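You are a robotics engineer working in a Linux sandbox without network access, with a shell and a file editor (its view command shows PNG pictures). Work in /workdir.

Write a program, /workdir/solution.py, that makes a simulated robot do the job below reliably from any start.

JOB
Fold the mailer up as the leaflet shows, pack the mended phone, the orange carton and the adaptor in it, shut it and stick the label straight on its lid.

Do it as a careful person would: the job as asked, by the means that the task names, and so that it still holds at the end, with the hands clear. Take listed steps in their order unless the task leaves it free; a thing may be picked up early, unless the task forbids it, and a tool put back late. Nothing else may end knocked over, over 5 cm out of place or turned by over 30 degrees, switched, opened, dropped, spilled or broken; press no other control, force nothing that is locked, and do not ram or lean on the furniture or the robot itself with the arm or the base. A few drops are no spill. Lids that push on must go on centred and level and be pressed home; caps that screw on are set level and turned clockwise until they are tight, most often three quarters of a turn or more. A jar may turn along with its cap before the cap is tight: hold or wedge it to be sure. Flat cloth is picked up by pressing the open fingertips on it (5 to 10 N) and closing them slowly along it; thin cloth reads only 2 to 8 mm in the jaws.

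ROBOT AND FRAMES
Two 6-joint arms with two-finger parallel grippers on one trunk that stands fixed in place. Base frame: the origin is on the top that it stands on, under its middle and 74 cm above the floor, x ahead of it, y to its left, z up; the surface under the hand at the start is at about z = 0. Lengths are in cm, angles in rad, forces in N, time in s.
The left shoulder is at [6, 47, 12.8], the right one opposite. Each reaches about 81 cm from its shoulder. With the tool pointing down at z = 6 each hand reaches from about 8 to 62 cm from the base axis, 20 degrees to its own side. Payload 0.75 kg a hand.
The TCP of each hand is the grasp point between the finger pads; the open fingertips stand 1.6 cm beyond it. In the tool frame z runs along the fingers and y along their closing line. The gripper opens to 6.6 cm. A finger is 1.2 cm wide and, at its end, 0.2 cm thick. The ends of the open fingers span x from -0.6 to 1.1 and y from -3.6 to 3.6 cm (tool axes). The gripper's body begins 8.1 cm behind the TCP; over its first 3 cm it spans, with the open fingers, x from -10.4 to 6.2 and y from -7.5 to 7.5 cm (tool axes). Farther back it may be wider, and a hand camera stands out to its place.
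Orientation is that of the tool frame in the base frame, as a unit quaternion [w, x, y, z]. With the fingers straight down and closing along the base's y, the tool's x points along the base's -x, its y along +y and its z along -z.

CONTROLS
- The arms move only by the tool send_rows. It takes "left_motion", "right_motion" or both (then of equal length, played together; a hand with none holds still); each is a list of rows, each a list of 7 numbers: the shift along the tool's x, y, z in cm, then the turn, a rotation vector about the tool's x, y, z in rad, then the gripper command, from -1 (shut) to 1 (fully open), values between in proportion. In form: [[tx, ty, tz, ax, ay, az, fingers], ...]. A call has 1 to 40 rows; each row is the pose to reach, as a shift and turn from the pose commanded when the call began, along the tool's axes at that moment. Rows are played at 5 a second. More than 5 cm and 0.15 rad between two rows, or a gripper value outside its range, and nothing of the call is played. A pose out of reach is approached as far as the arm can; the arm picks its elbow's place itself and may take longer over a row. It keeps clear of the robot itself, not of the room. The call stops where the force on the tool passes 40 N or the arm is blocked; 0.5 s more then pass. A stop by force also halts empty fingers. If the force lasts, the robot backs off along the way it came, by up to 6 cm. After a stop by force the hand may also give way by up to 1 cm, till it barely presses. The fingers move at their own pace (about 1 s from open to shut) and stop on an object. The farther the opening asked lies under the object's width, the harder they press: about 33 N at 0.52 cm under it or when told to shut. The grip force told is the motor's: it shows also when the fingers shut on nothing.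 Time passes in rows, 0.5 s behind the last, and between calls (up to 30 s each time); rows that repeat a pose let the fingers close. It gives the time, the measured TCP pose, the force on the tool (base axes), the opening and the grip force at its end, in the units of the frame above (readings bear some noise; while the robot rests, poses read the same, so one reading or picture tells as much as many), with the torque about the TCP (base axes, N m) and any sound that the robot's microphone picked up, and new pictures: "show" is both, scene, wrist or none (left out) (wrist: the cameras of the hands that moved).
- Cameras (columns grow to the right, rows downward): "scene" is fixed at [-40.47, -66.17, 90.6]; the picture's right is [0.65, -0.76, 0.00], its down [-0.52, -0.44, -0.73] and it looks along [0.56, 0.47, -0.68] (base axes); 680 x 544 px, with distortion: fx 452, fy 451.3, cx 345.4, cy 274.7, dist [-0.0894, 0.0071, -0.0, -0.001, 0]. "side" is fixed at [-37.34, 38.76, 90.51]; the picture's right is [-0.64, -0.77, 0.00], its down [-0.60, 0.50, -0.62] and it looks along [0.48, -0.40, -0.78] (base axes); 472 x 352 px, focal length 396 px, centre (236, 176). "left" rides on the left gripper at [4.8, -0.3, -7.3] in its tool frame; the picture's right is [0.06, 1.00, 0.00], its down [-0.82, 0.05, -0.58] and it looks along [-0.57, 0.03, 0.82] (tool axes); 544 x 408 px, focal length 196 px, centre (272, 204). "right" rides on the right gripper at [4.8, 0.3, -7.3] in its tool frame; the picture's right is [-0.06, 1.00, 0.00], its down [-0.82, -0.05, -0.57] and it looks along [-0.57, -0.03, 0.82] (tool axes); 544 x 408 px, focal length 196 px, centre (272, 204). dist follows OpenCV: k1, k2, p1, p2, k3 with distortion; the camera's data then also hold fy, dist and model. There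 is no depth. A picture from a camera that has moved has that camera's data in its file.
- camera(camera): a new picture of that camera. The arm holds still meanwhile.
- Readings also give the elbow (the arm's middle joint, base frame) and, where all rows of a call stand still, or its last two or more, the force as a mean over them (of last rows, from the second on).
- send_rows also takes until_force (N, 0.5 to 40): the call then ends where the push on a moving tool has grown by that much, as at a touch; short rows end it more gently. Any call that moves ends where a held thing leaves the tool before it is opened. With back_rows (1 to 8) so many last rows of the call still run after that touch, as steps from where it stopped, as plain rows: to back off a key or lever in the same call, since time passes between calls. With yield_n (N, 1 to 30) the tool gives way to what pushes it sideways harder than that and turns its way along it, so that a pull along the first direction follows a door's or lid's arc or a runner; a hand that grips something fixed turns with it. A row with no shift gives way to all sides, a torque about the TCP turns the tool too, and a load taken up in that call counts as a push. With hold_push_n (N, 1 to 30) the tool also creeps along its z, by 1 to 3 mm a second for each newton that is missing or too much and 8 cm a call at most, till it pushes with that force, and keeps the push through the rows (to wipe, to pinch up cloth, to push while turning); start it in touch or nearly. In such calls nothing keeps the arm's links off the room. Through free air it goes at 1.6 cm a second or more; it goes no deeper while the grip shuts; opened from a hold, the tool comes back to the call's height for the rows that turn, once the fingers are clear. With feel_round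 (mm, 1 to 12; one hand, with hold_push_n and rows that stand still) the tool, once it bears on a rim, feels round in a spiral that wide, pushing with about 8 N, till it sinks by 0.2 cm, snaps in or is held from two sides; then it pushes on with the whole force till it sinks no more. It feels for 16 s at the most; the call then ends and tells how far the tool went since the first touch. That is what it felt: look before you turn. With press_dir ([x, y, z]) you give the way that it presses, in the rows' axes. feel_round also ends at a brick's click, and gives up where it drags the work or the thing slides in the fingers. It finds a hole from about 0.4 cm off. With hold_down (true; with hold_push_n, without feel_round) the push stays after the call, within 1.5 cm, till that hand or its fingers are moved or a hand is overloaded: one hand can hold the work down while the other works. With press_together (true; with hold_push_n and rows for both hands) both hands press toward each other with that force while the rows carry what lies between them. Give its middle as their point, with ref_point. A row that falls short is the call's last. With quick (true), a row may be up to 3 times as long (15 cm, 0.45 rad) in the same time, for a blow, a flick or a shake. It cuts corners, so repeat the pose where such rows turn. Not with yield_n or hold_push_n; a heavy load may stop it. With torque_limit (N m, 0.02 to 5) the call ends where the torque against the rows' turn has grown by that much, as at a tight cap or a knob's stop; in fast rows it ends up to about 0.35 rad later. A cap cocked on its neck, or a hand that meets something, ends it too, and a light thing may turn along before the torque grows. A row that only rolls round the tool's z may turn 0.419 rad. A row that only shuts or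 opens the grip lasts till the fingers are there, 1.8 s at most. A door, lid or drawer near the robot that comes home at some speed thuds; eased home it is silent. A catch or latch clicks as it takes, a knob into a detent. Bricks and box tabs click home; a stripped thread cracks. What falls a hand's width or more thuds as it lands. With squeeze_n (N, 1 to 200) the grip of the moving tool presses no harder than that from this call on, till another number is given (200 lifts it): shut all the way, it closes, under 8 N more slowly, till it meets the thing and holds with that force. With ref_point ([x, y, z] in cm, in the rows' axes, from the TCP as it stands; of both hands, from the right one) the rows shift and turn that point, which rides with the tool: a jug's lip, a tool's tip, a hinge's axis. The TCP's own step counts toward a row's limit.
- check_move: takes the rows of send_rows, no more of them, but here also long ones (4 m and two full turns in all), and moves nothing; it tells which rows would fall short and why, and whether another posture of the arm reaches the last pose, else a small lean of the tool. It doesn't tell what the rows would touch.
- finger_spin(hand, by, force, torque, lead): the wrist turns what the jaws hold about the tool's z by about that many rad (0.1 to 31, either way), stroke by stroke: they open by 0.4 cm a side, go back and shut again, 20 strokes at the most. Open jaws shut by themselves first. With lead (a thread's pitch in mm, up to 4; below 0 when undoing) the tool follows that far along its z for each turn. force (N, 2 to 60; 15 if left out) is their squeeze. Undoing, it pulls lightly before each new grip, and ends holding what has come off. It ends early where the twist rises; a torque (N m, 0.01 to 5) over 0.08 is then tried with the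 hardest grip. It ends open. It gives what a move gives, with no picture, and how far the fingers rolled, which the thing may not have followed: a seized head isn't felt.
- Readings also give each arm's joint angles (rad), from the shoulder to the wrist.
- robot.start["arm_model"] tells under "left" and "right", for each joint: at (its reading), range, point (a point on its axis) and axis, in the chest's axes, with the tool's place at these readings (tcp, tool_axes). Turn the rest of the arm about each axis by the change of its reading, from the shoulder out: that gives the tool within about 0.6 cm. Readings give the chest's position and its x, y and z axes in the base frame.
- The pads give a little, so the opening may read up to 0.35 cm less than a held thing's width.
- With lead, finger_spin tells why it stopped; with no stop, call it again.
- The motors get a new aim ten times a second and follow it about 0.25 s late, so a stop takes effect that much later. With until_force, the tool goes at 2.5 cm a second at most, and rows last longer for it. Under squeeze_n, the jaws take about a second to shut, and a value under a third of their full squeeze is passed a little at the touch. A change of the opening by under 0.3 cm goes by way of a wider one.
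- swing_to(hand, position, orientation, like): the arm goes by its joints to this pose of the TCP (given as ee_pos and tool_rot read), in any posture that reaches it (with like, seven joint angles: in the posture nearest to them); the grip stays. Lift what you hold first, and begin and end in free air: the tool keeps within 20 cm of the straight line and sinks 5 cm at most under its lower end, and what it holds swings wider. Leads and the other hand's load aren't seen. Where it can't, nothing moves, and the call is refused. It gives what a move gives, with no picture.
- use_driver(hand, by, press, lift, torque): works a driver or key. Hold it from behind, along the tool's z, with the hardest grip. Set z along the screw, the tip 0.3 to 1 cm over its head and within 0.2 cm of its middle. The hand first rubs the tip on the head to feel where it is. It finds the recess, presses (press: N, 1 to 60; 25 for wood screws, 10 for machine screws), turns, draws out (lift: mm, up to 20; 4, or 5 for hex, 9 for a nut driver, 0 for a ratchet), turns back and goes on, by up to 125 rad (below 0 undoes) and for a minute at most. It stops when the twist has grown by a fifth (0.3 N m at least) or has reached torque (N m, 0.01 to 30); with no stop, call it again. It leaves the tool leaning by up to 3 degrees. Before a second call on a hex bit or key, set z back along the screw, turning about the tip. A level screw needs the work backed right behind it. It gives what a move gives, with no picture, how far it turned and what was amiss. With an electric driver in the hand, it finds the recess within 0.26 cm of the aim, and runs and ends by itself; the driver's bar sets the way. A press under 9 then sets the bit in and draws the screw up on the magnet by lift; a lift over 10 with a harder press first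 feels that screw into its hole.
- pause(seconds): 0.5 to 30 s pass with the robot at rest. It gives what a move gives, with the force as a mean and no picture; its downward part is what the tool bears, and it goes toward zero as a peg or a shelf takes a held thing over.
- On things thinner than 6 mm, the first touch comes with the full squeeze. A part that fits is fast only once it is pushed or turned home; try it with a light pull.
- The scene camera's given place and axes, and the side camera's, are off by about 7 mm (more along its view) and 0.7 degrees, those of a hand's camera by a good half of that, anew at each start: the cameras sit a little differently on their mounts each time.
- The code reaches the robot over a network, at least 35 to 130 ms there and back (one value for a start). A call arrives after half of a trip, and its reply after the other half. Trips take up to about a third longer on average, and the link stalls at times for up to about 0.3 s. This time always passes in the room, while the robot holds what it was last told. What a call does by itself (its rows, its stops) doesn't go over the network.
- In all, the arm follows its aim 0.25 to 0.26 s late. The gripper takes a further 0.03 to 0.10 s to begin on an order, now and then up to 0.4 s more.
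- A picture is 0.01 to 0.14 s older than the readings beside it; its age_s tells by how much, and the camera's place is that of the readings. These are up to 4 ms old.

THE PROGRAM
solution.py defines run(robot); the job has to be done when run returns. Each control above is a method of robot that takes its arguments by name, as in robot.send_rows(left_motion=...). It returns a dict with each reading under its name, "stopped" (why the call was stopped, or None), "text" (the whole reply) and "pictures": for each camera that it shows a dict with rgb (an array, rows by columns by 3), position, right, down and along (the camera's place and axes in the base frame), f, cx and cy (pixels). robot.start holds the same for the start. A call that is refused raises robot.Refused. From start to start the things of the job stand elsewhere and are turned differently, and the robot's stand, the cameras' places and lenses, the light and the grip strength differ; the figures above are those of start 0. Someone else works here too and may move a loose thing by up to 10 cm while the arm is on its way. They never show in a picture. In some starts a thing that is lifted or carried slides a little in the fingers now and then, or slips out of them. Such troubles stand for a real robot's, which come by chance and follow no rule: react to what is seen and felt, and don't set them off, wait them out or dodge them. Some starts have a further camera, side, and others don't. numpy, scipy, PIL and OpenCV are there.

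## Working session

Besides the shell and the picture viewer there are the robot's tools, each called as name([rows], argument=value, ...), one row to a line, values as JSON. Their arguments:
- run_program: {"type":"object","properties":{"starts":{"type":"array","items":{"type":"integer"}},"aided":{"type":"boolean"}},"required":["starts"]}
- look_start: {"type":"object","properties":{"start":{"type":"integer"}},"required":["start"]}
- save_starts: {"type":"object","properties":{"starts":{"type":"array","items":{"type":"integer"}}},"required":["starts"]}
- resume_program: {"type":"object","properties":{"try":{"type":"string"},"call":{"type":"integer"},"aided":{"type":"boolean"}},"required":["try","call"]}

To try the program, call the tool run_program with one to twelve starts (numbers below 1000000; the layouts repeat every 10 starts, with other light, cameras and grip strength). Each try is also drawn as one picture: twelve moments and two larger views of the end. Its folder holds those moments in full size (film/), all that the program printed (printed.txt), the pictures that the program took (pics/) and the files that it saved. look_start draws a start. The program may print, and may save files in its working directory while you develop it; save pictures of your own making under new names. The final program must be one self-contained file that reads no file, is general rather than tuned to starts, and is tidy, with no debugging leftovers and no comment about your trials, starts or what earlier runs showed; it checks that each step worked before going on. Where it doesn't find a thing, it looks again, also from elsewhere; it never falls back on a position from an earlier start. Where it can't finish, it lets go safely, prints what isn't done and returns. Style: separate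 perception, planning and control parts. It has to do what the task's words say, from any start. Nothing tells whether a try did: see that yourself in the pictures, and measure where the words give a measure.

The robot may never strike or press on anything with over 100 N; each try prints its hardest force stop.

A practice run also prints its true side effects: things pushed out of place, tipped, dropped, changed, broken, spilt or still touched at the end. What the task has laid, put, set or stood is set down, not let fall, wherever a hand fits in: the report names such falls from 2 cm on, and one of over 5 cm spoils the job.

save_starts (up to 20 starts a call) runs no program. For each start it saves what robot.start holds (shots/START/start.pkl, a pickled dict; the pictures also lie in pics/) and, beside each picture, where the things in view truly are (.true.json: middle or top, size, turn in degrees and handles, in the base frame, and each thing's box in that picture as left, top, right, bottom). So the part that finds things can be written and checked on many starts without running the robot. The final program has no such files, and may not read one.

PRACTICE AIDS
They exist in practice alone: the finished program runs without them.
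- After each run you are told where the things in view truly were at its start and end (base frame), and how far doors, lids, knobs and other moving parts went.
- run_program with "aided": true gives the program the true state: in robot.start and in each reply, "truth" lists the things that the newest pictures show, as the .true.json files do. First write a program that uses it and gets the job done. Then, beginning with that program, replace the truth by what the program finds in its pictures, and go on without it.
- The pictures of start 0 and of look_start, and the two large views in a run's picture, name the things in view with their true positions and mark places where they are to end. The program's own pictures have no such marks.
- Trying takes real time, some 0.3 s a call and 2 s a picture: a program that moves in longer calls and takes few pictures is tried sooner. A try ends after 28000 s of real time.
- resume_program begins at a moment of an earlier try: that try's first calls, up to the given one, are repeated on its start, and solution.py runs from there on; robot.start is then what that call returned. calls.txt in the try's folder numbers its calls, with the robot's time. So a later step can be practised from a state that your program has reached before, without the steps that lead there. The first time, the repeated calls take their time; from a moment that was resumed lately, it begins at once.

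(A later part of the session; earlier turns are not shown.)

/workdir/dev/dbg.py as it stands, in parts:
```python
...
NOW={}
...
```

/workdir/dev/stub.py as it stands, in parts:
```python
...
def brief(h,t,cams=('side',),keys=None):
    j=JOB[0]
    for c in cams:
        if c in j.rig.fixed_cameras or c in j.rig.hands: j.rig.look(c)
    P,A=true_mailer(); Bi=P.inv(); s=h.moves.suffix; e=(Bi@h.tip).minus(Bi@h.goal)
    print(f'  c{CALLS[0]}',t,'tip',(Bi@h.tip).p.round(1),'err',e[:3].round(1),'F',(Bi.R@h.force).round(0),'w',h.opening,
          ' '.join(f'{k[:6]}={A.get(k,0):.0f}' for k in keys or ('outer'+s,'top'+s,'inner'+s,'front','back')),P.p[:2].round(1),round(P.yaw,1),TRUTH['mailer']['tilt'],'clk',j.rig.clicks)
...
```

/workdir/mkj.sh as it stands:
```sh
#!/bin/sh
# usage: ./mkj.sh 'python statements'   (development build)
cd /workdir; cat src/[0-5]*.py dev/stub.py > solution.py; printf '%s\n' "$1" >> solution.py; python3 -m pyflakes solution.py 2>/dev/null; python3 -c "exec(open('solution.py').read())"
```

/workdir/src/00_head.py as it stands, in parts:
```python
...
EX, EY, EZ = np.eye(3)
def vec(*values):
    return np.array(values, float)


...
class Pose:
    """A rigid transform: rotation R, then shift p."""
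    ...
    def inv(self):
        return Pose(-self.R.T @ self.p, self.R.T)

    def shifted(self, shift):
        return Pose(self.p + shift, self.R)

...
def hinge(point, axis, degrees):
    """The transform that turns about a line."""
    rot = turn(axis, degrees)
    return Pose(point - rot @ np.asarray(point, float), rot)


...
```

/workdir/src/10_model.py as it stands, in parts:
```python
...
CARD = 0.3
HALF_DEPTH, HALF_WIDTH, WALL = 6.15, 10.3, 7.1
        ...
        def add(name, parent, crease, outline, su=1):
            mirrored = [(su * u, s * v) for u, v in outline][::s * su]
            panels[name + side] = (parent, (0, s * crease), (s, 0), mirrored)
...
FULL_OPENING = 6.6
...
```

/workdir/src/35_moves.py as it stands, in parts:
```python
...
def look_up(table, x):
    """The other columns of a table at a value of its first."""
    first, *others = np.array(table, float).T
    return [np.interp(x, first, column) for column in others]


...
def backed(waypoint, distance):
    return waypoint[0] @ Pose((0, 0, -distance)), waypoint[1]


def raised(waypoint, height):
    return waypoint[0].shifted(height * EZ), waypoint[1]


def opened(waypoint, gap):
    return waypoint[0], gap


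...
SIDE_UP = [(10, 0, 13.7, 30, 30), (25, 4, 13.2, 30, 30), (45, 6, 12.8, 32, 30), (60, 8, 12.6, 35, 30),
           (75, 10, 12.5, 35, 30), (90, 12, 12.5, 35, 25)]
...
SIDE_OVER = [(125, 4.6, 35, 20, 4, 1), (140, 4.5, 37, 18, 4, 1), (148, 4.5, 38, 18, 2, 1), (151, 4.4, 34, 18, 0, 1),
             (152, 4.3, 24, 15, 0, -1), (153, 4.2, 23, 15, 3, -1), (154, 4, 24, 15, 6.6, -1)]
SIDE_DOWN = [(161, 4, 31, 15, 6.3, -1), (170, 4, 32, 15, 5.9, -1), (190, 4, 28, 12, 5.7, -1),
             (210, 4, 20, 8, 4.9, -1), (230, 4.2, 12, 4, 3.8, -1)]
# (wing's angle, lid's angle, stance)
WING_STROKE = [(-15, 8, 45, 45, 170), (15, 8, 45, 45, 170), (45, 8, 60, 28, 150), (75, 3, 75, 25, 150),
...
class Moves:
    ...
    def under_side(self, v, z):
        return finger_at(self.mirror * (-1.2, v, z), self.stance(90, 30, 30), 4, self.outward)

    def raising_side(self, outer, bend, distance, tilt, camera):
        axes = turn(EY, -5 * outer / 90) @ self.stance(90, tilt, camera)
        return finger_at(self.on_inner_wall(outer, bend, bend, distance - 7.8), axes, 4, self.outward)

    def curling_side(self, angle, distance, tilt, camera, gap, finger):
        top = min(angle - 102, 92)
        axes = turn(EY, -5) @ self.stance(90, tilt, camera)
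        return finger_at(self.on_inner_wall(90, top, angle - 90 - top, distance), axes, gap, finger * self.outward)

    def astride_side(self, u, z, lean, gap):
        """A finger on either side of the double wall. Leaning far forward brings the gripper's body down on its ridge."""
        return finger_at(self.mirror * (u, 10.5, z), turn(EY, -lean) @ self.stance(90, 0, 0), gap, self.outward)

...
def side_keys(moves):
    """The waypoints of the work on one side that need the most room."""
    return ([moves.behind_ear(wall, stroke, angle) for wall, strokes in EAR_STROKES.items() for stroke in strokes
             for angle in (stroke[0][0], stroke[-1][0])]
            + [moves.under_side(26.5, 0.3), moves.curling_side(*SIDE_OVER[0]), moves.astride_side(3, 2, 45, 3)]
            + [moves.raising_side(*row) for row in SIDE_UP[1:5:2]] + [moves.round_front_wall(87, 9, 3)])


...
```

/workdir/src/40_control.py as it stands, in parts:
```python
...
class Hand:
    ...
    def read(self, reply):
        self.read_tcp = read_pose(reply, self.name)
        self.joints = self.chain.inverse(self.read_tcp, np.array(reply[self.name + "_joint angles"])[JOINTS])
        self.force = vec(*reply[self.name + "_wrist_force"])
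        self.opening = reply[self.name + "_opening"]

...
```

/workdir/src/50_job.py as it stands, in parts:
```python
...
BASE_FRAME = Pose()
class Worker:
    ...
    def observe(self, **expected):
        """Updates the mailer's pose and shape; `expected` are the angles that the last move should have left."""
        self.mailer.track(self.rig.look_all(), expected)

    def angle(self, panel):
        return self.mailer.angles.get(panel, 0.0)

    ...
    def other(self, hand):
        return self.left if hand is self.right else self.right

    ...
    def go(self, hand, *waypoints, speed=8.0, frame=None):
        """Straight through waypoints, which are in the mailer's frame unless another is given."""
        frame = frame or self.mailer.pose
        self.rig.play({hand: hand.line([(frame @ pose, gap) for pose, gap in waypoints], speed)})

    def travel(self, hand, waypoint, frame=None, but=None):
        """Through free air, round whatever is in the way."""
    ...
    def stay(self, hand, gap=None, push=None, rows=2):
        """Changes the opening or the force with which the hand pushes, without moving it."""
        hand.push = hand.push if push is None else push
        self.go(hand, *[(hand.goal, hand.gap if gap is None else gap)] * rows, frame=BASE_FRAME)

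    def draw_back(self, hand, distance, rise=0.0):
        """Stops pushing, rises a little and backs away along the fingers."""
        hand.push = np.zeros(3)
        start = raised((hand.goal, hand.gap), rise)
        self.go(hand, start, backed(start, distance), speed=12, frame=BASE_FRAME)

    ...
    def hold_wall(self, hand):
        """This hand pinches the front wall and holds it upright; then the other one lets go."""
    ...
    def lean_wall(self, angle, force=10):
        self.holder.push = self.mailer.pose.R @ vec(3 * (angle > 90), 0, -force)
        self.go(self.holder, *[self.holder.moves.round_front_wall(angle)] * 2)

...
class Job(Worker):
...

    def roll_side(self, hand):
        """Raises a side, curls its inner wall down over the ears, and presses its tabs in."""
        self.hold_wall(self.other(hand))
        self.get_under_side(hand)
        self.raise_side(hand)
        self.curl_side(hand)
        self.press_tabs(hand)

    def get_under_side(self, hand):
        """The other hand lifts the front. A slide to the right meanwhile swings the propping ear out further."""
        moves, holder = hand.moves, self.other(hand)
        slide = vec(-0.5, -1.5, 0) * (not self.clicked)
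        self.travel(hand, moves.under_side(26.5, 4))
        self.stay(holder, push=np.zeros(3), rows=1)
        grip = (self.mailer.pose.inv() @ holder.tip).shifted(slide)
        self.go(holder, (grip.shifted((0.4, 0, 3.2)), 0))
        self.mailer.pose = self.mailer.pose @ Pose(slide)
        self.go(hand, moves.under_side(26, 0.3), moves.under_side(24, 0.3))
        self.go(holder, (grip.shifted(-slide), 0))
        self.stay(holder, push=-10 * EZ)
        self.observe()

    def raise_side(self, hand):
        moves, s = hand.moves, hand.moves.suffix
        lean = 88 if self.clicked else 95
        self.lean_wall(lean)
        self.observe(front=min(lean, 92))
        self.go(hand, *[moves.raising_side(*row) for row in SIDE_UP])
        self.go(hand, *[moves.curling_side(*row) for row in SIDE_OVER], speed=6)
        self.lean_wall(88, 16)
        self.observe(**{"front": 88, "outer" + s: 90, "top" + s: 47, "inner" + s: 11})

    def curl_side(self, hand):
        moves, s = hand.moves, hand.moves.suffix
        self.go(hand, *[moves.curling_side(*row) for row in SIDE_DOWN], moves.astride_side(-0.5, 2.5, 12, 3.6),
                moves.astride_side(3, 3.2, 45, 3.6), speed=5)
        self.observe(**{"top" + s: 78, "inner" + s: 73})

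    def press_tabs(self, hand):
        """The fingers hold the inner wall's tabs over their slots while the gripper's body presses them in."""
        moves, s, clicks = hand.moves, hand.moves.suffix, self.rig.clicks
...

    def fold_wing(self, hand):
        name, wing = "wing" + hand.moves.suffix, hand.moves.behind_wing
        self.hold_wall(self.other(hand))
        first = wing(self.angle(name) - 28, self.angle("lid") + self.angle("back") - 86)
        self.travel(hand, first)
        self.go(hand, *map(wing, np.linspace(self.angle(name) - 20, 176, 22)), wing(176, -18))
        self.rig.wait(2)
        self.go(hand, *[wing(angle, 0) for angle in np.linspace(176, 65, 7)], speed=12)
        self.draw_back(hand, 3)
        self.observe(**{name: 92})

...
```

```bash
cd /workdir && for r in 060 061 062 063 077 078 079 080 081 082 083 084; do echo "== $r"; grep -h -E "top|click" runs/${r}_start*/printed.txt | grep -E "top[LR]?=(6[5-9]|7|8|9)|click" | cut -c1-190 | tail -n 14; done
```

```text
== 060
low err [ 0.  -0.1  0.1] F [ 2. -2.  7.] w 3.53 outer=89 top=90 inner=68 front=86 back=84 frontear=89 backear=89 [27.4, -8.2, 0.2] 1.0 0
sq err [-0.1 -0.3  0.2] F [  5. -17.  -1.] w 1.1 outer=90 top=69 inner=109 front=86 back=83 frontear=90 backear=90 [27.3, -8.2, 0.2] 2.0 0
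sq0 err [-0.  -0.2  0.2] F [ 2. -9. -0.] w 0.84 outer=90 top=70 inner=110 front=86 back=83 frontear=90 backear=90 [27.3, -8.2, 0.2] 2.0 0
z 1.5 err [-0.1 -0.2  0. ] F [ -1.   2. -11.] w 0.86 outer=90 top=70 inner=110 front=86 back=83 frontear=90 backear=90 [27.3, -8.2, 0.3] 2.0 1
z 2.0 err [-0.1 -0.1 -0.2] F [ -2.   2. -12.] w 0.86 outer=90 top=69 inner=111 front=86 back=83 frontear=90 backear=90 [27.3, -8.1, 0.5] 2.0 2
z 2.5 err [-0.2 -0.1 -0.5] F [ -1.  -0. -13.] w 0.86 outer=90 top=69 inner=111 front=86 back=83 frontear=90 backear=90 [27.3, -8.1, 0.6] 2.0 2
z 1.5 err [-0.2 -0.1 -0. ] F [-0. -3.  5.] w 0.84 outer=90 top=70 inner=110 front=86 back=83 frontear=90 backear=90 [27.3, -8.1, 0.3] 2.0 1
z 1.0 err [-0.1 -0.2  0.2] F [-1. -2.  7.] w 0.84 outer=90 top=71 inner=109 front=86 back=83 frontear=90 backear=90 [27.3, -8.2, 0.2] 2.0 0
open err [ 0.1 -0.1  0. ] F [ 0. -2. -6.] w 3.95 outer=90 top=71 inner=108 front=86 back=83 frontear=90 backear=90 [27.3, -8.2, 0.2] 2.0 0
open err [ 0.1 -0.1  0. ] F [ 0. -2. -6.] w 3.95 outer=90 top=71 inner=108 front=86 back=83 frontear=90 backear=90 [27.3, -8.2, 0.2] 2.0 0
== 061
f 5 err [ 0.1  0.1 -0.1] F [ 3. -4.  9.] w 0.0 outer=90 top=72 inner=107 front=86 back=83 frontear=90 backear=90 [27.3, -8.2, 0.2] 2.0 0
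f 10 err [ 0.1  0.2 -0.3] F [-0.  3. 12.] w 0.0 outer=90 top=78 inner=101 front=86 back=83 frontear=90 backear=90 [27.3, -8.2, 0.2] 2.0 0
   >> call 223 heard: click, click
f 20 err [ 0.   0.1 -0.3] F [ 3. -3. 23.] w 0.0 outer=90 top=80 inner=99 front=86 back=84 frontear=90 backear=90 [27.3, -8.2, 0.2] 2.0 0
f 28 err [ 0.   0.1 -0.3] F [ 4. -6. 30.] w 0.0 outer=90 top=81 inner=98 front=86 back=84 frontear=90 backear=90 [27.3, -8.2, 0.2] 2.0 0
off err [-0.1 -0.1 -0.2] F [ 0. -1. -6.] w 0.0 outer=90 top=81 inner=98 front=86 back=84 frontear=90 backear=90 [27.3, -8.2, 0.2] 2.0 0
off err [-0.1 -0.2  0.2] F [ 1. -4. -4.] w 0.0 outer=90 top=81 inner=98 front=86 back=84 frontear=90 backear=90 [27.3, -8.3, 0.2] 2.0 0
== 062
shifted err [ 0.  -0.1  0. ] F [  3. -10.  -3.] w 0.25 outer=90 top=81 inner=98 front=86 back=84 frontear=90 backear=90 [22.2, 3.0, 0.2] 0.0 0
  == ear 105 back=84 backearR=102 wingL=8? innerL=98 backearL=90? topL=81 outerL=90 front=85 frontearL=90 frontearR=-58? | mailer [22.2, 3.1, 0.3] -1.0 tilt 1
  == rest back=84? backearR=54 wingL=8? innerL=98 backearL=90? topL=81 outerL=90 front=85 frontearL=90 frontearR=-58? | mailer [22.2, 3.1, 0.2] -1.0 tilt 1
  == ear 170 back=84 backearR=170 wingL=8? innerL=98 backearL=90? topL=81 outerL=90 front=85 frontearL=90 frontearR=-58? | mailer [22.2, 3.2, 0.2] -1.0 tilt 0
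  == rest back=84? backearR=95 wingL=8? innerL=98 backearL=90? topL=81 outerL=90 front=85 frontearL=90 frontearR=-58 | mailer [22.2, 3.2, 0.2] -1.0 tilt 0
  == ear 170 back=84? backearR=95 wingL=8? innerL=98 backearL=90 topL=81 outerL=90 front=85 frontearL=90 frontearR=160 | mailer [22.2, 3.2, 0.2] -1.0 tilt 0
  == rest back=84? backearR=95 wingL=8? innerL=98 backearL=90? topL=81 outerL=90 front=85 frontearL=90 frontearR=89 | mailer [22.2, 3.2, 0.2] -1.0 tilt 0
lifted err [ 0.  -0.1 -0. ] F [ 1. -1. -8.] w 0.25 outer=90 top=81 inner=98 front=85 back=84 frontear=90 backear=90 [22.7, 2.9, 3.3] 0.0 2
c err [-0.1 -0.  -0.1] F [-0.  1.  5.] w 3.5 outer=89 top=89 inner=72 front=86 back=84 frontear=90 backear=90 [22.7, 4.1, 0.2] 2.0 0
sq err [-0.1  0.3  0. ] F [ 3. 17. -0.] w 0.84 outer=90 top=70 inner=110 front=86 back=84 frontear=90 backear=90 [22.7, 4.1, 0.2] 2.0 0
open err [0.1 0.  0. ] F [ 1.  0. -6.] w 2.98 outer=90 top=69 inner=109 front=87 back=84 frontear=90 backear=90 [22.6, 4.1, 0.2] 1.0 0
  == done back=84? backearR=90? wingL=8 innerL=98 outerR=51? backearL=90 topL=81 topR=48 innerR=64? outerL=90 front=87? frontearL=90? frontearR=89? | mailer [22.6, 4.1, 0.2] 1.0 tilt 0
== 063
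c err [-0.1  0.2  0.2] F [1. 3. 6.] w 3.5 outer=89 top=88 inner=69 front=86 back=84 frontear=90 backear=90 [22.8, 4.3, 0.2] 2.0 0
sq err [-0.1  0.2  0.1] F [ 4. 14. -2.] w 0.84 outer=90 top=70 inner=110 front=87 back=84 frontear=90 backear=90 [22.8, 4.3, 0.2] 2.0 0
open err [-0.1  0.1 -0. ] F [-0.  1. -7.] w 3.0 outer=90 top=71 inner=108 front=87 back=84 frontear=90 backear=90 [22.8, 4.3, 0.2] 2.0 0
touch err [ 0.  -0.1  0. ] F [2. 2. 4.] w 0.0 outer=90 top=71 inner=108 front=87 back=84 frontear=90 backear=90 [22.7, 4.3, 0.2] 2.0 0
   >> call 289 heard: click, click
press err [ 0.  -0.1 -0.4] F [ 3.  6. 14.] w 0.0 outer=90 top=81 inner=98 front=87 back=84 frontear=90 backear=90 [22.7, 4.3, 0.2] 2.0 0
press err [ 0.  -0.1 -0.4] F [ 6. 14. 27.] w 0.0 outer=90 top=85 inner=94 front=87 back=84 frontear=90 backear=90 [22.7, 4.3, 0.2] 2.0 0
  == done back=84? backearR=90? wingL=8 innerL=98 outerR=90? backearL=90 topL=81 topR=86? innerR=94? outerL=90 front=87? frontearL=90 frontearR=90? | mailer [22.7, 4.4, 0.2] 2.0 tilt 0
== 077
  c231 190 tip [-1.5  8.1  5.6] err [0.1 0.  0.2] F [-6. 14.  5.] w 5.76 outerL=90 topL=79 innerL=15 front=90 back=82 [28.4 -3.2] 3.0 0 clk 0
  c235 210 tip [-1.4  8.4  4.9] err [0.1 0.  0.3] F [-6. 15.  6.] w 4.9 outerL=91 topL=80 innerL=33 front=90 back=82 [28.4 -3.2] 3.0 0 clk 0
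  c239 230 tip [-1.3  8.7  4.1] err [-0.   0.1  0.3] F [-7. 16.  6.] w 3.84 outerL=90 topL=79 innerL=64 front=90 back=83 [28.4 -3.2] 3.0 0 clk 0
  c243 (2, 3.5) tip [-0.9  8.8  2.3] err [0.3 0.1 0.3] F [-5. 15.  5.] w 3.59 outerL=90 topL=78 innerL=74 front=89 back=83 [28.4 -3.2] 3.0 0 clk 0
  c247 (1, 3.5) tip [-0.8  9.   1.2] err [0.3 0.1 0.2] F [1. 1. 7.] w 3.53 outerL=90 topL=79 innerL=78 front=89 back=83 [28.4 -3.3] 3.0 0 clk 0
  c252 (1, 2.2) tip [-0.8  9.7  1.5] err [0.5 0.2 0.5] F [ 2. -5. -7.] w 2.05 outerL=90 topL=76 innerL=93 front=90 back=83 [28.5 -3.3] 3.0 0 clk 0
  c257 (1, 1) tip [-0.8 10.1  1.6] err [0.5 0.  0.6] F [ 4. -8.  0.] w 1.06 outerL=90 topL=69 innerL=109 front=89 back=83 [28.5 -3.3] 3.0 0 clk 0
  c261 shut tip [-0.7 10.2  1.6] err [0.6 0.  0.6] F [ 4. -8.  0.] w 0.86 outerL=90 topL=69 innerL=111 front=89 back=83 [28.5 -3.4] 3.0 0 clk 0
  c265 open tip [-1.  10.   1.6] err [ 0.3 -0.1  0.6] F [ 1. -4. -5.] w 2.98 outerL=90 topL=69 innerL=110 front=89 back=83 [28.5 -3.3] 3.0 0 clk 0
== 078
  c224 1 tip [-0.8 10.   2.3] err [ 0.3 -0.   0.1] F [  7. -14.  -3.] w 1.39 outerL=90 topL=71 innerL=104 front=90 back=82 [28.3 -3.2] 3.0 0 clk 0
  c228 shut tip [-0.8 10.2  2.3] err [0.3 0.2 0.1] F [ 2. -2. -4.] w 0.84 outerL=90 topL=69 innerL=111 front=90 back=83 [28.3 -3.2] 3.0 0 clk 0
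  c232 15 tip [-0.8 10.2  2.2] err [0.3 0.2 0. ] F [ 3. -5. 20.] w 0.84 outerL=90 topL=69 innerL=111 front=90 back=83 [28.3 -3.2] 3.0 0 clk 0
  c236 28 tip [-0.9 10.2  2.2] err [0.2 0.2 0. ] F [ 6. -9. 32.] w 0.84 outerL=90 topL=71 innerL=110 front=90 back=83 [28.3 -3.2] 3.0 0 clk 0
  c240 0 tip [-0.8 10.2  2.2] err [0.3 0.2 0. ] F [1. 1. 5.] w 0.84 outerL=90 topL=71 innerL=109 front=90 back=83 [28.3 -3.2] 3.0 0 clk 0
  c244 roll 5 tip [-0.8 10.2  2.2] err [0.3 0.2 0. ] F [-4. 14.  1.] w 0.87 outerL=90 topL=73 innerL=107 front=90 back=83 [28.3 -3.2] 3.0 0 clk 0
  c248 roll 10 tip [-0.8 10.3  2.4] err [0.5 0.2 0.2] F [-4. 18.  2.] w 1.1 outerL=90 topL=74 innerL=106 front=90 back=83 [28.5 -3.3] 3.0 1 clk 0
  c252 roll 15 tip [-0.8 10.4  2.5] err [0.7 0.3 0.3] F [-3. 17.  5.] w 1.56 outerL=90 topL=75 innerL=106 front=90 back=83 [28.6 -3.3] 2.0 1 clk 0
== 079
  c226 lean tip [-1.2  9.9  2.2] err [-0.1 -0.1 -0. ] F [  6. -13.   0.] w 1.63 outerL=90 topL=68 innerL=105 front=90 back=82 [28.3 -3.2] 3.0 0 clk 0
  c228 shut tip [-1.2  9.9  2.2] err [-0.1 -0.1  0. ] F [  5. -13.  -1.] w 1.39 outerL=90 topL=69 innerL=106 front=90 back=83 [28.3 -3.2] 3.0 0 clk 0
  c230 roll -6 tip [-1.2 10.2  2.1] err [-0.2  0.2 -0.1] F [-5. 15.  2.] w 1.03 outerL=90 topL=69 innerL=109 front=89 back=83 [28.3 -3.2] 4.0 0 clk 0
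  c232 roll 0 tip [-1.2 10.3  2.1] err [ 0.1  0.2 -0.1] F [-4. 14. -0.] w 0.84 outerL=90 topL=70 innerL=110 front=89 back=83 [28.5 -3.3] 3.0 0 clk 0
  c234 roll 4 tip [-1.1 10.3  2.1] err [ 0.2  0.2 -0.1] F [-4. 13. -0.] w 0.87 outerL=90 topL=71 innerL=109 front=89 back=83 [28.5 -3.3] 3.0 0 clk 0
  c236 roll 8 tip [-1.3 10.2  2.3] err [0.3 0.1 0.1] F [-6. 16.  1.] w 0.95 outerL=90 topL=72 innerL=108 front=89 back=83 [28.6 -3.3] 2.0 1 clk 0
  c238 ease tip [-1.1 10.1  2.3] err [0.1 0.  0.1] F [-5. 12.  1.] w 1.52 outerL=90 topL=66 innerL=110 front=89 back=83 [28.4 -3.3] 3.0 0 clk 0
  c240 lean tip [-1.4  9.9  2.3] err [-0.2 -0.2  0.1] F [  5. -13.   0.] w 1.67 outerL=90 topL=65 innerL=108 front=89 back=82 [28.4 -3.3] 3.0 0 clk 0
  c242 shut tip [-1.4 10.   2.2] err [-0.2 -0.1  0. ] F [  5. -13.  -0.] w 1.39 outerL=90 topL=66 innerL=110 front=89 back=82 [28.4 -3.3] 3.0 0 clk 0
  c244 roll -6 tip [-1.5 10.2  2.1] err [-0.3  0.2 -0.1] F [-6. 16.  2.] w 0.89 outerL=90 topL=67 innerL=113 front=89 back=83 [28.4 -3.2] 3.0 0 clk 0
  c246 roll 0 tip [-1.4 10.2  2.1] err [ 0.1  0.1 -0.1] F [-6. 15.  0.] w 0.84 outerL=90 topL=68 innerL=112 front=88 back=83 [28.5 -3.3] 2.0 0 clk 0
  c248 roll 4 tip [-1.4 10.3  2.1] err [ 0.1  0.1 -0.1] F [-4. 14. -0.] w 0.87 outerL=90 topL=69 innerL=111 front=88 back=83 [28.6 -3.4] 2.0 0 clk 0
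  c250 roll 8 tip [-1.3 10.3  2.3] err [0.2 0.1 0.1] F [-6. 20.  0.] w 0.97 outerL=90 topL=70 innerL=110 front=88 back=83 [28.6 -3.4] 2.0 1 clk 0
== 080
  c227 lean tip [1.1 9.9 3.6] err [-0.7 -0.4 -0.4] F [-1. -4.  3.] w 1.54 outerL=90 topL=66 innerL=106 front=88 back=82 [28.8 -3.4] 1.0 0 clk 0
  c231 shut tip [ 1.2 10.2  3.7] err [-0.4 -0.2 -0.3] F [-0. -0. -1.] w 0.99 outerL=90 topL=65 innerL=111 front=88 back=83 [28.9 -3.5] 1.0 0 clk 0
  c234 z 3.3 tip [ 1.3 10.1  3.6] err [-0.3 -0.3  0.3] F [-2. -3.  6.] w 1.12 outerL=90 topL=65 innerL=111 front=88 back=83 [29.  -3.5] 1.0 0 clk 0
  c237 z 2.6 tip [ 1.4 10.1  3.4] err [-0.1 -0.3  0.8] F [-2.  1.  9.] w 1.16 outerL=90 topL=66 innerL=111 front=88 back=83 [29.  -3.5] 1.0 0 clk 0
  c240 z 2 tip [ 1.6 10.1  2.9] err [ 0.1 -0.3  0.9] F [-2.  1.  9.] w 1.16 outerL=90 topL=67 innerL=110 front=88 back=83 [29.  -3.5] 1.0 0 clk 0
  c243 z 1.5 tip [ 1.7 10.1  2.3] err [ 0.2 -0.3  0.8] F [-0.  0.  9.] w 1.12 outerL=90 topL=68 innerL=110 front=88 back=83 [29.  -3.5] 1.0 0 clk 0
  c246 z 1 tip [ 1.8 10.2  1.8] err [ 0.2 -0.2  0.8] F [-0.  1. 10.] w 1.1 outerL=90 topL=68 innerL=111 front=88 back=83 [29.  -3.5] 1.0 0 clk 0
== 081
  c226 190 tip [-1.6  8.1  5.7] err [ 0.  -0.   0.3] F [-1.  4. 11.] w 5.78 outerL=92 topL=79 innerL=12 front=85 back=82 [28.4 -3.2] 3.0 0 clk 0
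  c228 210 tip [-1.5  8.2  5.1] err [-0.1 -0.1  0.6] F [-7. 17.  9.] w 5.02 outerL=92 topL=67 innerL=42 front=85 back=82 [28.4 -3.2] 3.0 0 clk 0
  c231 230 tip [-1.3  8.7  4.1] err [ 0.1 -0.   0.4] F [-3.  7. -0.] w 4.22 outerL=90 topL=66 innerL=65 front=84 back=82 [28.5 -3.3] 3.0 0 clk 0
  c233 astride tip [-1.3  8.9  3.8] err [ 0.4 -0.2  1. ] F [-4. 12.  2.] w 3.57 outerL=91 topL=70 innerL=73 front=84 back=82 [28.8 -3.5] 2.0 0 clk 0
  c235 1 tip [-1.4 10.   3.6] err [ 0.3 -0.2  0.8] F [  5. -12.  -0.] w 1.23 outerL=90 topL=71 innerL=103 front=84 back=82 [28.7 -3.4] 2.0 0 clk 0
  c237 sq15 tip [-1.4 10.1  3.7] err [ 0.3 -0.1  0.9] F [  6. -11.   0.] w 1.08 outerL=90 topL=69 innerL=107 front=84 back=82 [28.7 -3.4] 2.0 0 clk 0
  c239 z 2 tip [-1.4 10.1  3.6] err [ 0.3 -0.1  1.6] F [-3.  7. 22.] w 1.01 outerL=90 topL=69 innerL=109 front=84 back=83 [28.7 -3.4] 2.0 0 clk 0
  c241 z 1.2 tip [-1.3 10.1  3.2] err [ 0.4 -0.1  2. ] F [-4. 11. 25.] w 1.06 outerL=90 topL=69 innerL=109 front=84 back=83 [28.7 -3.4] 2.0 0 clk 0
  c243 z 0.4 tip [-1.1 10.1  2. ] err [ 0.6 -0.1  1.6] F [-3.  6. 21.] w 0.89 outerL=90 topL=70 innerL=110 front=84 back=83 [28.7 -3.4] 2.0 0 clk 0
  c245 z -0.4 tip [-1.  10.1  1.4] err [ 0.7 -0.1  1.8] F [-2.  7. 22.] w 0.93 outerL=90 topL=70 innerL=110 front=84 back=83 [28.7 -3.4] 2.0 0 clk 0
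  c247 z -1 tip [-0.9 10.1  0.8] err [ 0.8 -0.1  1.8] F [-0.  7. 22.] w 0.91 outerL=90 topL=70 innerL=110 front=84 back=83 [28.7 -3.4] 2.0 0 clk 0
  c264 z 0 tip [ 2.8 10.   2.2] err [ 0.2 -0.5  2.2] F [-5.  7. 24.] w 1.22 outerL=90 topL=66 innerL=110 front=83 back=83 [29.1 -3.6] 1.0 0 clk 0
== 082
== 083
== 084
  c237 astride tip [-1.   8.8  2.8] err [0.2 0.1 0.3] F [-5. 15.  5.] w 3.55 outerL=90 topL=79 innerL=70 front=90 back=83 backea=-47 [26.8 -3.8] 5.0 0 clk 0
  c240 lean tip [1.2 9.3 3.5] err [-0.4 -0.5  0.5] F [-1. -1.  2.] w 3.29 outerL=89 topL=77 innerL=77 front=85 back=83 backea=-47 [28.1 -4.4] 1.0 0 clk 0
  c242 shut tip [ 1.2 10.1  3.5] err [-0.4 -0.7  0.5] F [  1. -14.  -3.] w 1.2 outerL=90 topL=70 innerL=105 front=85 back=83 backea=-47 [28.1 -4.4] 1.0 0 clk 0
  c244 low tip [ 1.3 10.1  3.2] err [-0.3 -0.7  1.2] F [-5.  8. 14.] w 1.25 outerL=90 topL=69 innerL=107 front=85 back=83 backea=-47 [28.1 -4.4] 1.0 0 clk 0
  c247 12 tip [ 0.9 10.2  1.3] err [-1.3 -0.2 -0.7] F [  4. -16.  14.] w 1.06 outerL=90 topL=80 innerL=101 front=86 back=84 backea=-47 [27.9 -4.1] 3.0 0 clk 0
   >> call 248 heard: click, click
  c249 22 tip [ 0.5 10.3  0.7] err [-1.9  0.1 -1.3] F [  7. -11.  27.] w 1.22 outerL=90 topL=84 innerL=96 front=86 back=84 backea=-47 [28.  -3.9] 5.0 1 clk 2
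  c251 open tip [ 2.3 10.   2.2] err [-0.2 -0.3  0.2] F [ 0. -4.  2.] w 3.0 outerL=90 topL=87 innerL=93 front=87 back=84 backea=-47 [27.8 -4. ] 4.0 0 clk 2
  c253 gone tip [-3.6  9.8 10.3] err [-0.1 -0.4  0.6] F [ 1. -2. -6.] w 3.0 outerL=90 topL=87 innerL=93 front=87 back=84 backea=-47 [27.8 -4. ] 4.0 0 clk 2
```

```bash
cd /workdir && cat > dev/x1.py <<'E'
def EXP(self):
        hand=self.left
        moves, holder, s = hand.moves, self.other(hand), hand.moves.suffix
        K=('outerL','topL','innerL','front','back'); C=('side',)
        def brief2(t):
            brief(hand,t,C,K); print('      sum',round(NOW['outerL']+NOW['topL']+NOW['innerL'],1),NOW['topL'])
        self.go(hand,moves.astride_side(3, 3.3, 42, 3.6),speed=5); brief2('lean')
        self.go(hand,moves.astride_side(3, 3.1, 42, 2.2),opened(moves.astride_side(3, 3.1, 42, .9),0),speed=3)
        self.stay(hand,rows=3); brief2('shut')
        self.stay(hand,gap=.8); brief2('ease')
        self.go(hand,opened(moves.astride_side(3, 2.2, 42, .9),.8), speed=3); brief2('low')
        hand.push_depth = 10
        for f in (12,24):
            self.stay(hand,push=-f*EZ,rows=3); brief2(f)
        hand.push_depth = 0
        self.stay(hand,push=0*EZ,gap=3,rows=2); brief2('open')
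        self.draw_back(hand,9,1); brief2('gone')
E
./mkj.sh "RESUME='086_start5/state_53.pkl'
$(cat dev/x1.py)"
```

```text
(no output)
```

resume_program(try="086_start5", call=235, aided=true)

```text
start 5: the program ran to its end; ended at 328 s after 17 calls; force stops 0; side effects: send box front is still touched; picture: runs/088_start5/film.png
truly, at the start (base frame, cm): mailer middle [16.9, -6.4, 0.2], turned -104.0 degrees; mended phone middle [6.3, 23.5, 0.8], turned -69.0 degrees; mailer inside top [17.2, -6.5, 0.3], turned -104.0 degrees; orange carton middle [23.7, 32.3, 0.8], turned -108.0 degrees; adaptor middle [29.1, 22.3, 1.1], turned -113.0 degrees; label middle [26.9, -36.3, 7.5], turned -99.0 degrees; mailer lid middle [35.5, -11.1, 0.2], turned to -0.0 degrees (shut 90.0, open 0.0); mailer back wall middle [26.3, -8.8, 0.2], turned to -0.0 degrees (shut 90.0, open 0.0); mailer left lid wing middle [38.4, 0.5, 0.2], turned to 0.0 degrees (shut 90.0, open 0.0); mailer tuck flap middle [44.4, -13.3, 0.2], turned to -0.0 degrees (shut 90.0, open 0.0); mailer left back ear middle [29.2, 3.6, 0.2], turned to 0.0 degrees (shut 90.0, open 0.0); mailer right lid wing middle [32.7, -22.6, 0.2], turned to 0.0 degrees (shut 90.0, open 0.0); mailer right back ear middle [23.1, -21.1, 0.2], turned to 0.0 degrees (shut 90.0, open 0.0); mailer left outer wall middle [20.2, 7.0, 0.2], turned to 0.0 degrees (shut 90.0, open 0.0); mailer left inner wall middle [22.0, 14.5, 0.2], turned to 0.0 degrees (shut 90.0, open 0.0); mailer left wall top middle [21.1, 10.8, 0.2], turned to 0.0 degrees (shut 90.0, open 0.0)
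truly, at the end (base frame, cm): mailer middle [24.7, -4.9, 0.2], turned -92.0 degrees; mended phone middle [6.3, 23.5, 0.8], turned -69.0 degrees; mailer inside top [25.1, -5.0, 0.3], turned -92.0 degrees; orange carton middle [23.7, 32.3, 0.8], turned -108.0 degrees; adaptor middle [32.2, 38.0, 1.1], turned -110.0 degrees; label middle [26.9, -36.4, 7.5], turned -98.0 degrees; mailer left wall top middle [25.1, 5.1, 7.3], turned to 87.7 degrees (shut 90.0, open 0.0); mailer right front ear middle [17.7, -17.5, 3.6], turned to -0.3 degrees (shut 90.0, open 0.0); mailer front wall middle [18.2, -4.7, 3.7], turned to 84.7 degrees (shut 90.0, open 0.0); mailer left front ear middle [21.4, 5.2, 3.8], turned to 89.5 degrees (shut 90.0, open 0.0); mailer left inner wall middle [25.0, 4.7, 3.8], turned to 91.7 degrees (shut 90.0, open 0.0); mailer left outer wall middle [25.1, 5.4, 3.7], turned to 89.6 degrees (shut 90.0, open 0.0); mailer left lid wing middle [32.3, 6.6, 13.3], turned to 6.8 degrees (shut 90.0, open 0.0); mailer right outer wall middle [24.2, -18.8, 0.2], turned to 1.4 degrees (shut 90.0, open 0.0); mailer right wall top middle [24.0, -22.7, 0.4], turned to 4.4 degrees (shut 90.0, open 0.0); mailer back wall middle [31.2, -5.2, 3.7], turned to 84.2 degrees (shut 90.0, open 0.0)
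truly, parts that move: mailer lid turns from 90 (shut) to 0 (open) degrees: -0 at the start, -0 to -0 on the way, 0 at the end; mailer back wall turns from 90 (shut) to 0 (open) degrees: -0 at the start, -0 to 84.5 on the way, 84.2 at the end; mailer left lid wing turns from 90 (shut) to 0 (open) degrees: 0 at the start, 0 to 6.8 on the way, 6.8 at the end; mailer tuck flap turns from 90 (shut) to 0 (open) degrees: -0 at the start, -0 to -0 on the way, -0 at the end; mailer left back ear turns from 90 (shut) to 0 (open) degrees: 0 at the start, 0 to 0 on the way, 0 at the end; mailer right lid wing turns from 90 (shut) to 0 (open) degrees: 0 at the start, 0 to 0 on the way, 0 at the end; mailer right back ear turns from 90 (shut) to 0 (open) degrees: 0 at the start, 0 to 0 on the way, 0 at the end; mailer left outer wall turns from 90 (shut) to 0 (open) degrees: 0 at the start, 0 to 90.6 on the way, 89.6 at the end
  c237 lean tip [2.5 8.7 3.2] err [-0.5  0.  -0.1] F [-1.  2.  4.] w 3.63 outerL=90 topL=90 innerL=58 front=85 back=84 [24.7 -4.9] -2.0 0 clk 0
      sum 238.3 89.7
  c240 shut tip [ 2.8 10.   3.3] err [-0.2 -0.   0.2] F [-1. -9. -1.] w 0.86 outerL=90 topL=70 innerL=110 front=85 back=84 [24.7 -4.9] -2.0 0 clk 0
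      sum 270.1 69.6
  c242 ease tip [ 2.8 10.   3.3] err [-0.2 -0.   0.2] F [-0. -8. -0.] w 0.86 outerL=90 topL=70 innerL=110 front=85 back=84 [24.7 -4.9] -2.0 0 clk 0
      sum 270.0 69.6
  c244 low tip [ 2.8 10.1  3.3] err [-0.2 -0.   1.1] F [-7. 15. 20.] w 0.86 outerL=90 topL=73 innerL=107 front=85 back=84 [24.7 -5. ] -2.0 0 clk 0
      sum 270.5 73.4
   >> call 245 heard: click, click
  c246 12 tip [ 2.3 10.1  1.6] err [-0.7  0.  -0.6] F [ 2. -0. 17.] w 0.94 outerL=90 topL=84 innerL=97 front=85 back=84 [24.7 -4.9] -2.0 0 clk 2
      sum 270.1 83.5
  c248 24 tip [ 2.  10.1  1.2] err [-1.  0. -1.] F [  6. -10.  31.] w 0.97 outerL=90 topL=88 innerL=92 front=85 back=84 [24.7 -4.9] -2.0 0 clk 2
      sum 270.1 88.2
  c250 open tip [2.6 9.8 2. ] err [-0.4 -0.3 -0.2] F [-2. -1.  3.] w 2.96 outerL=90 topL=88 innerL=92 front=85 back=84 [24.7 -4.9] -2.0 0 clk 2
      sum 269.0 87.7
  c252 gone tip [-3.  10.  10.1] err [ 0.  -0.   0.2] F [ 0. -4. -6.] w 2.96 outerL=90 topL=88 innerL=92 front=85 back=84 [24.7 -4.9] -2.0 0 clk 2
      sum 269.0 87.7
```

```bash
cd /workdir && python3 - <<'E'
import re
p='/workdir/src/50_job.py'; s=open(p).read()
a=s.index("    def roll_side(self, hand):"); b=s.index("    def fold_wing(self, hand):")
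s=s[:a]+'''    def roll_side(self, hand):
        """Raises a side, curls its inner wall down over the ears, and presses its tabs in."""
        moves, s = hand.moves, hand.moves.suffix
        outer, inner = self.angle("outer" + s), self.angle("inner" + s)
        self.hold_wall(self.other(hand))
        if outer > 80 and inner > 80:
            self.travel(hand, backed(moves.astride_side(*SIDE_PRESS, 3.6), 7))
        elif inner > 30:
            self.travel(hand, backed(moves.regaining_side(outer), 5))
            self.go(hand, *map(moves.regaining_side, np.linspace(outer, 90, 5)), speed=6)
            self.curl_side(hand, SIDE_DOWN[2:])
        else:
            if outer < 25:
                self.get_under_side(hand)
            else:
                self.travel(hand, moves.raising_side(outer - 15, *look_up(SIDE_UP, outer - 15)))
            self.raise_side(hand, [row for row in SIDE_UP if row[0] > outer - 15])
            self.curl_side(hand, SIDE_DOWN)
        self.press_tabs(hand)

    def get_under_side(self, hand):
        """The other hand lifts the front. A slide to the right meanwhile swings the propping ear out further."""
        moves, holder = hand.moves, self.other(hand)
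        slide = vec(-0.5, -1.5, 0) * (not self.clicked)
        self.travel(hand, moves.under_side(26.5, 4))
        self.stay(holder, push=np.zeros(3), rows=1)
        grip = (self.mailer.pose.inv() @ holder.tip).shifted(slide)
        self.go(holder, (grip.shifted((0.4, 0, 3.2)), 0))
        self.mailer.pose = self.mailer.pose @ Pose(slide)
        self.go(hand, moves.under_side(26, 0.3), moves.under_side(24, 0.3))
        self.go(holder, (grip.shifted(-slide), 0))
        self.stay(holder, push=-10 * EZ)
        self.observe()

    def raise_side(self, hand, rows):
        moves, s = hand.moves, hand.moves.suffix
        lean = 88 if self.clicked else 95
        self.lean_wall(lean)
        self.observe(front=min(lean, 92))
        self.go(hand, *[moves.raising_side(*row) for row in rows])
        self.go(hand, *[moves.curling_side(*row) for row in SIDE_OVER], speed=6)
        self.lean_wall(89, 16)
        self.observe(**{"front": 87, "outer" + s: 90, "top" + s: 47, "inner" + s: 11})

    def curl_side(self, hand, rows):
        moves, s = hand.moves, hand.moves.suffix
        self.go(hand, *[moves.curling_side(*row) for row in rows], moves.astride_side(-1.2, 2.5, 5, 3.6),
                moves.astride_side(*SIDE_PRESS, 3.6), speed=5)
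        self.observe(**{"outer" + s: 90, "top" + s: 85, "inner" + s: 62})

    def press_tabs(self, hand):
        """A hard squeeze brings the inner wall's tabs over their slots, a light one keeps them there,
        and the gripper's body presses them in."""
        moves, s, clicks = hand.moves, hand.moves.suffix, self.rig.clicks
        self.go(hand, moves.astride_side(*SIDE_PRESS, 2.2), opened(moves.astride_side(*SIDE_PRESS, 0.9), 0), speed=3)
        self.stay(hand, rows=3)
        self.stay(hand, gap=0.8)
        self.go(hand, raised((hand.goal, 0.8), -0.7), speed=3, frame=BASE_FRAME)
        hand.push_depth = 10
        for force in (12, 22):
            self.stay(hand, push=-force * EZ, rows=3)
        hand.push_depth = 0
        if self.rig.clicks > clicks:
            self.clicked.add(hand)
        self.stay(hand, 3, np.zeros(3))
        self.draw_back(hand, 9, 1)
        self.observe(**{"top" + s: 86, "inner" + s: 93})

'''+s[b:]
open(p,'w').write(s)
p='/workdir/src/35_moves.py'; s=open(p).read()
s=s.replace('''# (wing's angle, lid's angle, stance)''','''SIDE_PRESS = (3, 3.2, 42)  # u, z, lean
# (wing's angle, lid's angle, stance)''')
s=s.replace("moves.astride_side(3, 2, 45, 3)]","moves.astride_side(*SIDE_PRESS, 3.6)]")
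s=s.replace('''    def astride_side(self''','''    def regaining_side(self, outer):
        """The open fingers round a curled side that has sprung back to this angle."""
        pose, gap = self.curling_side(185, 4, 29, 12, FULL_OPENING, -1)
        return hinge(self.mirror * (0, HALF_WIDTH, CARD / 2), self.side * EX, outer - 90) @ pose, gap

    def astride_side(self''')
open(p,'w').write(s)
E
./mkj.sh ""
```

```text
(no output)
```

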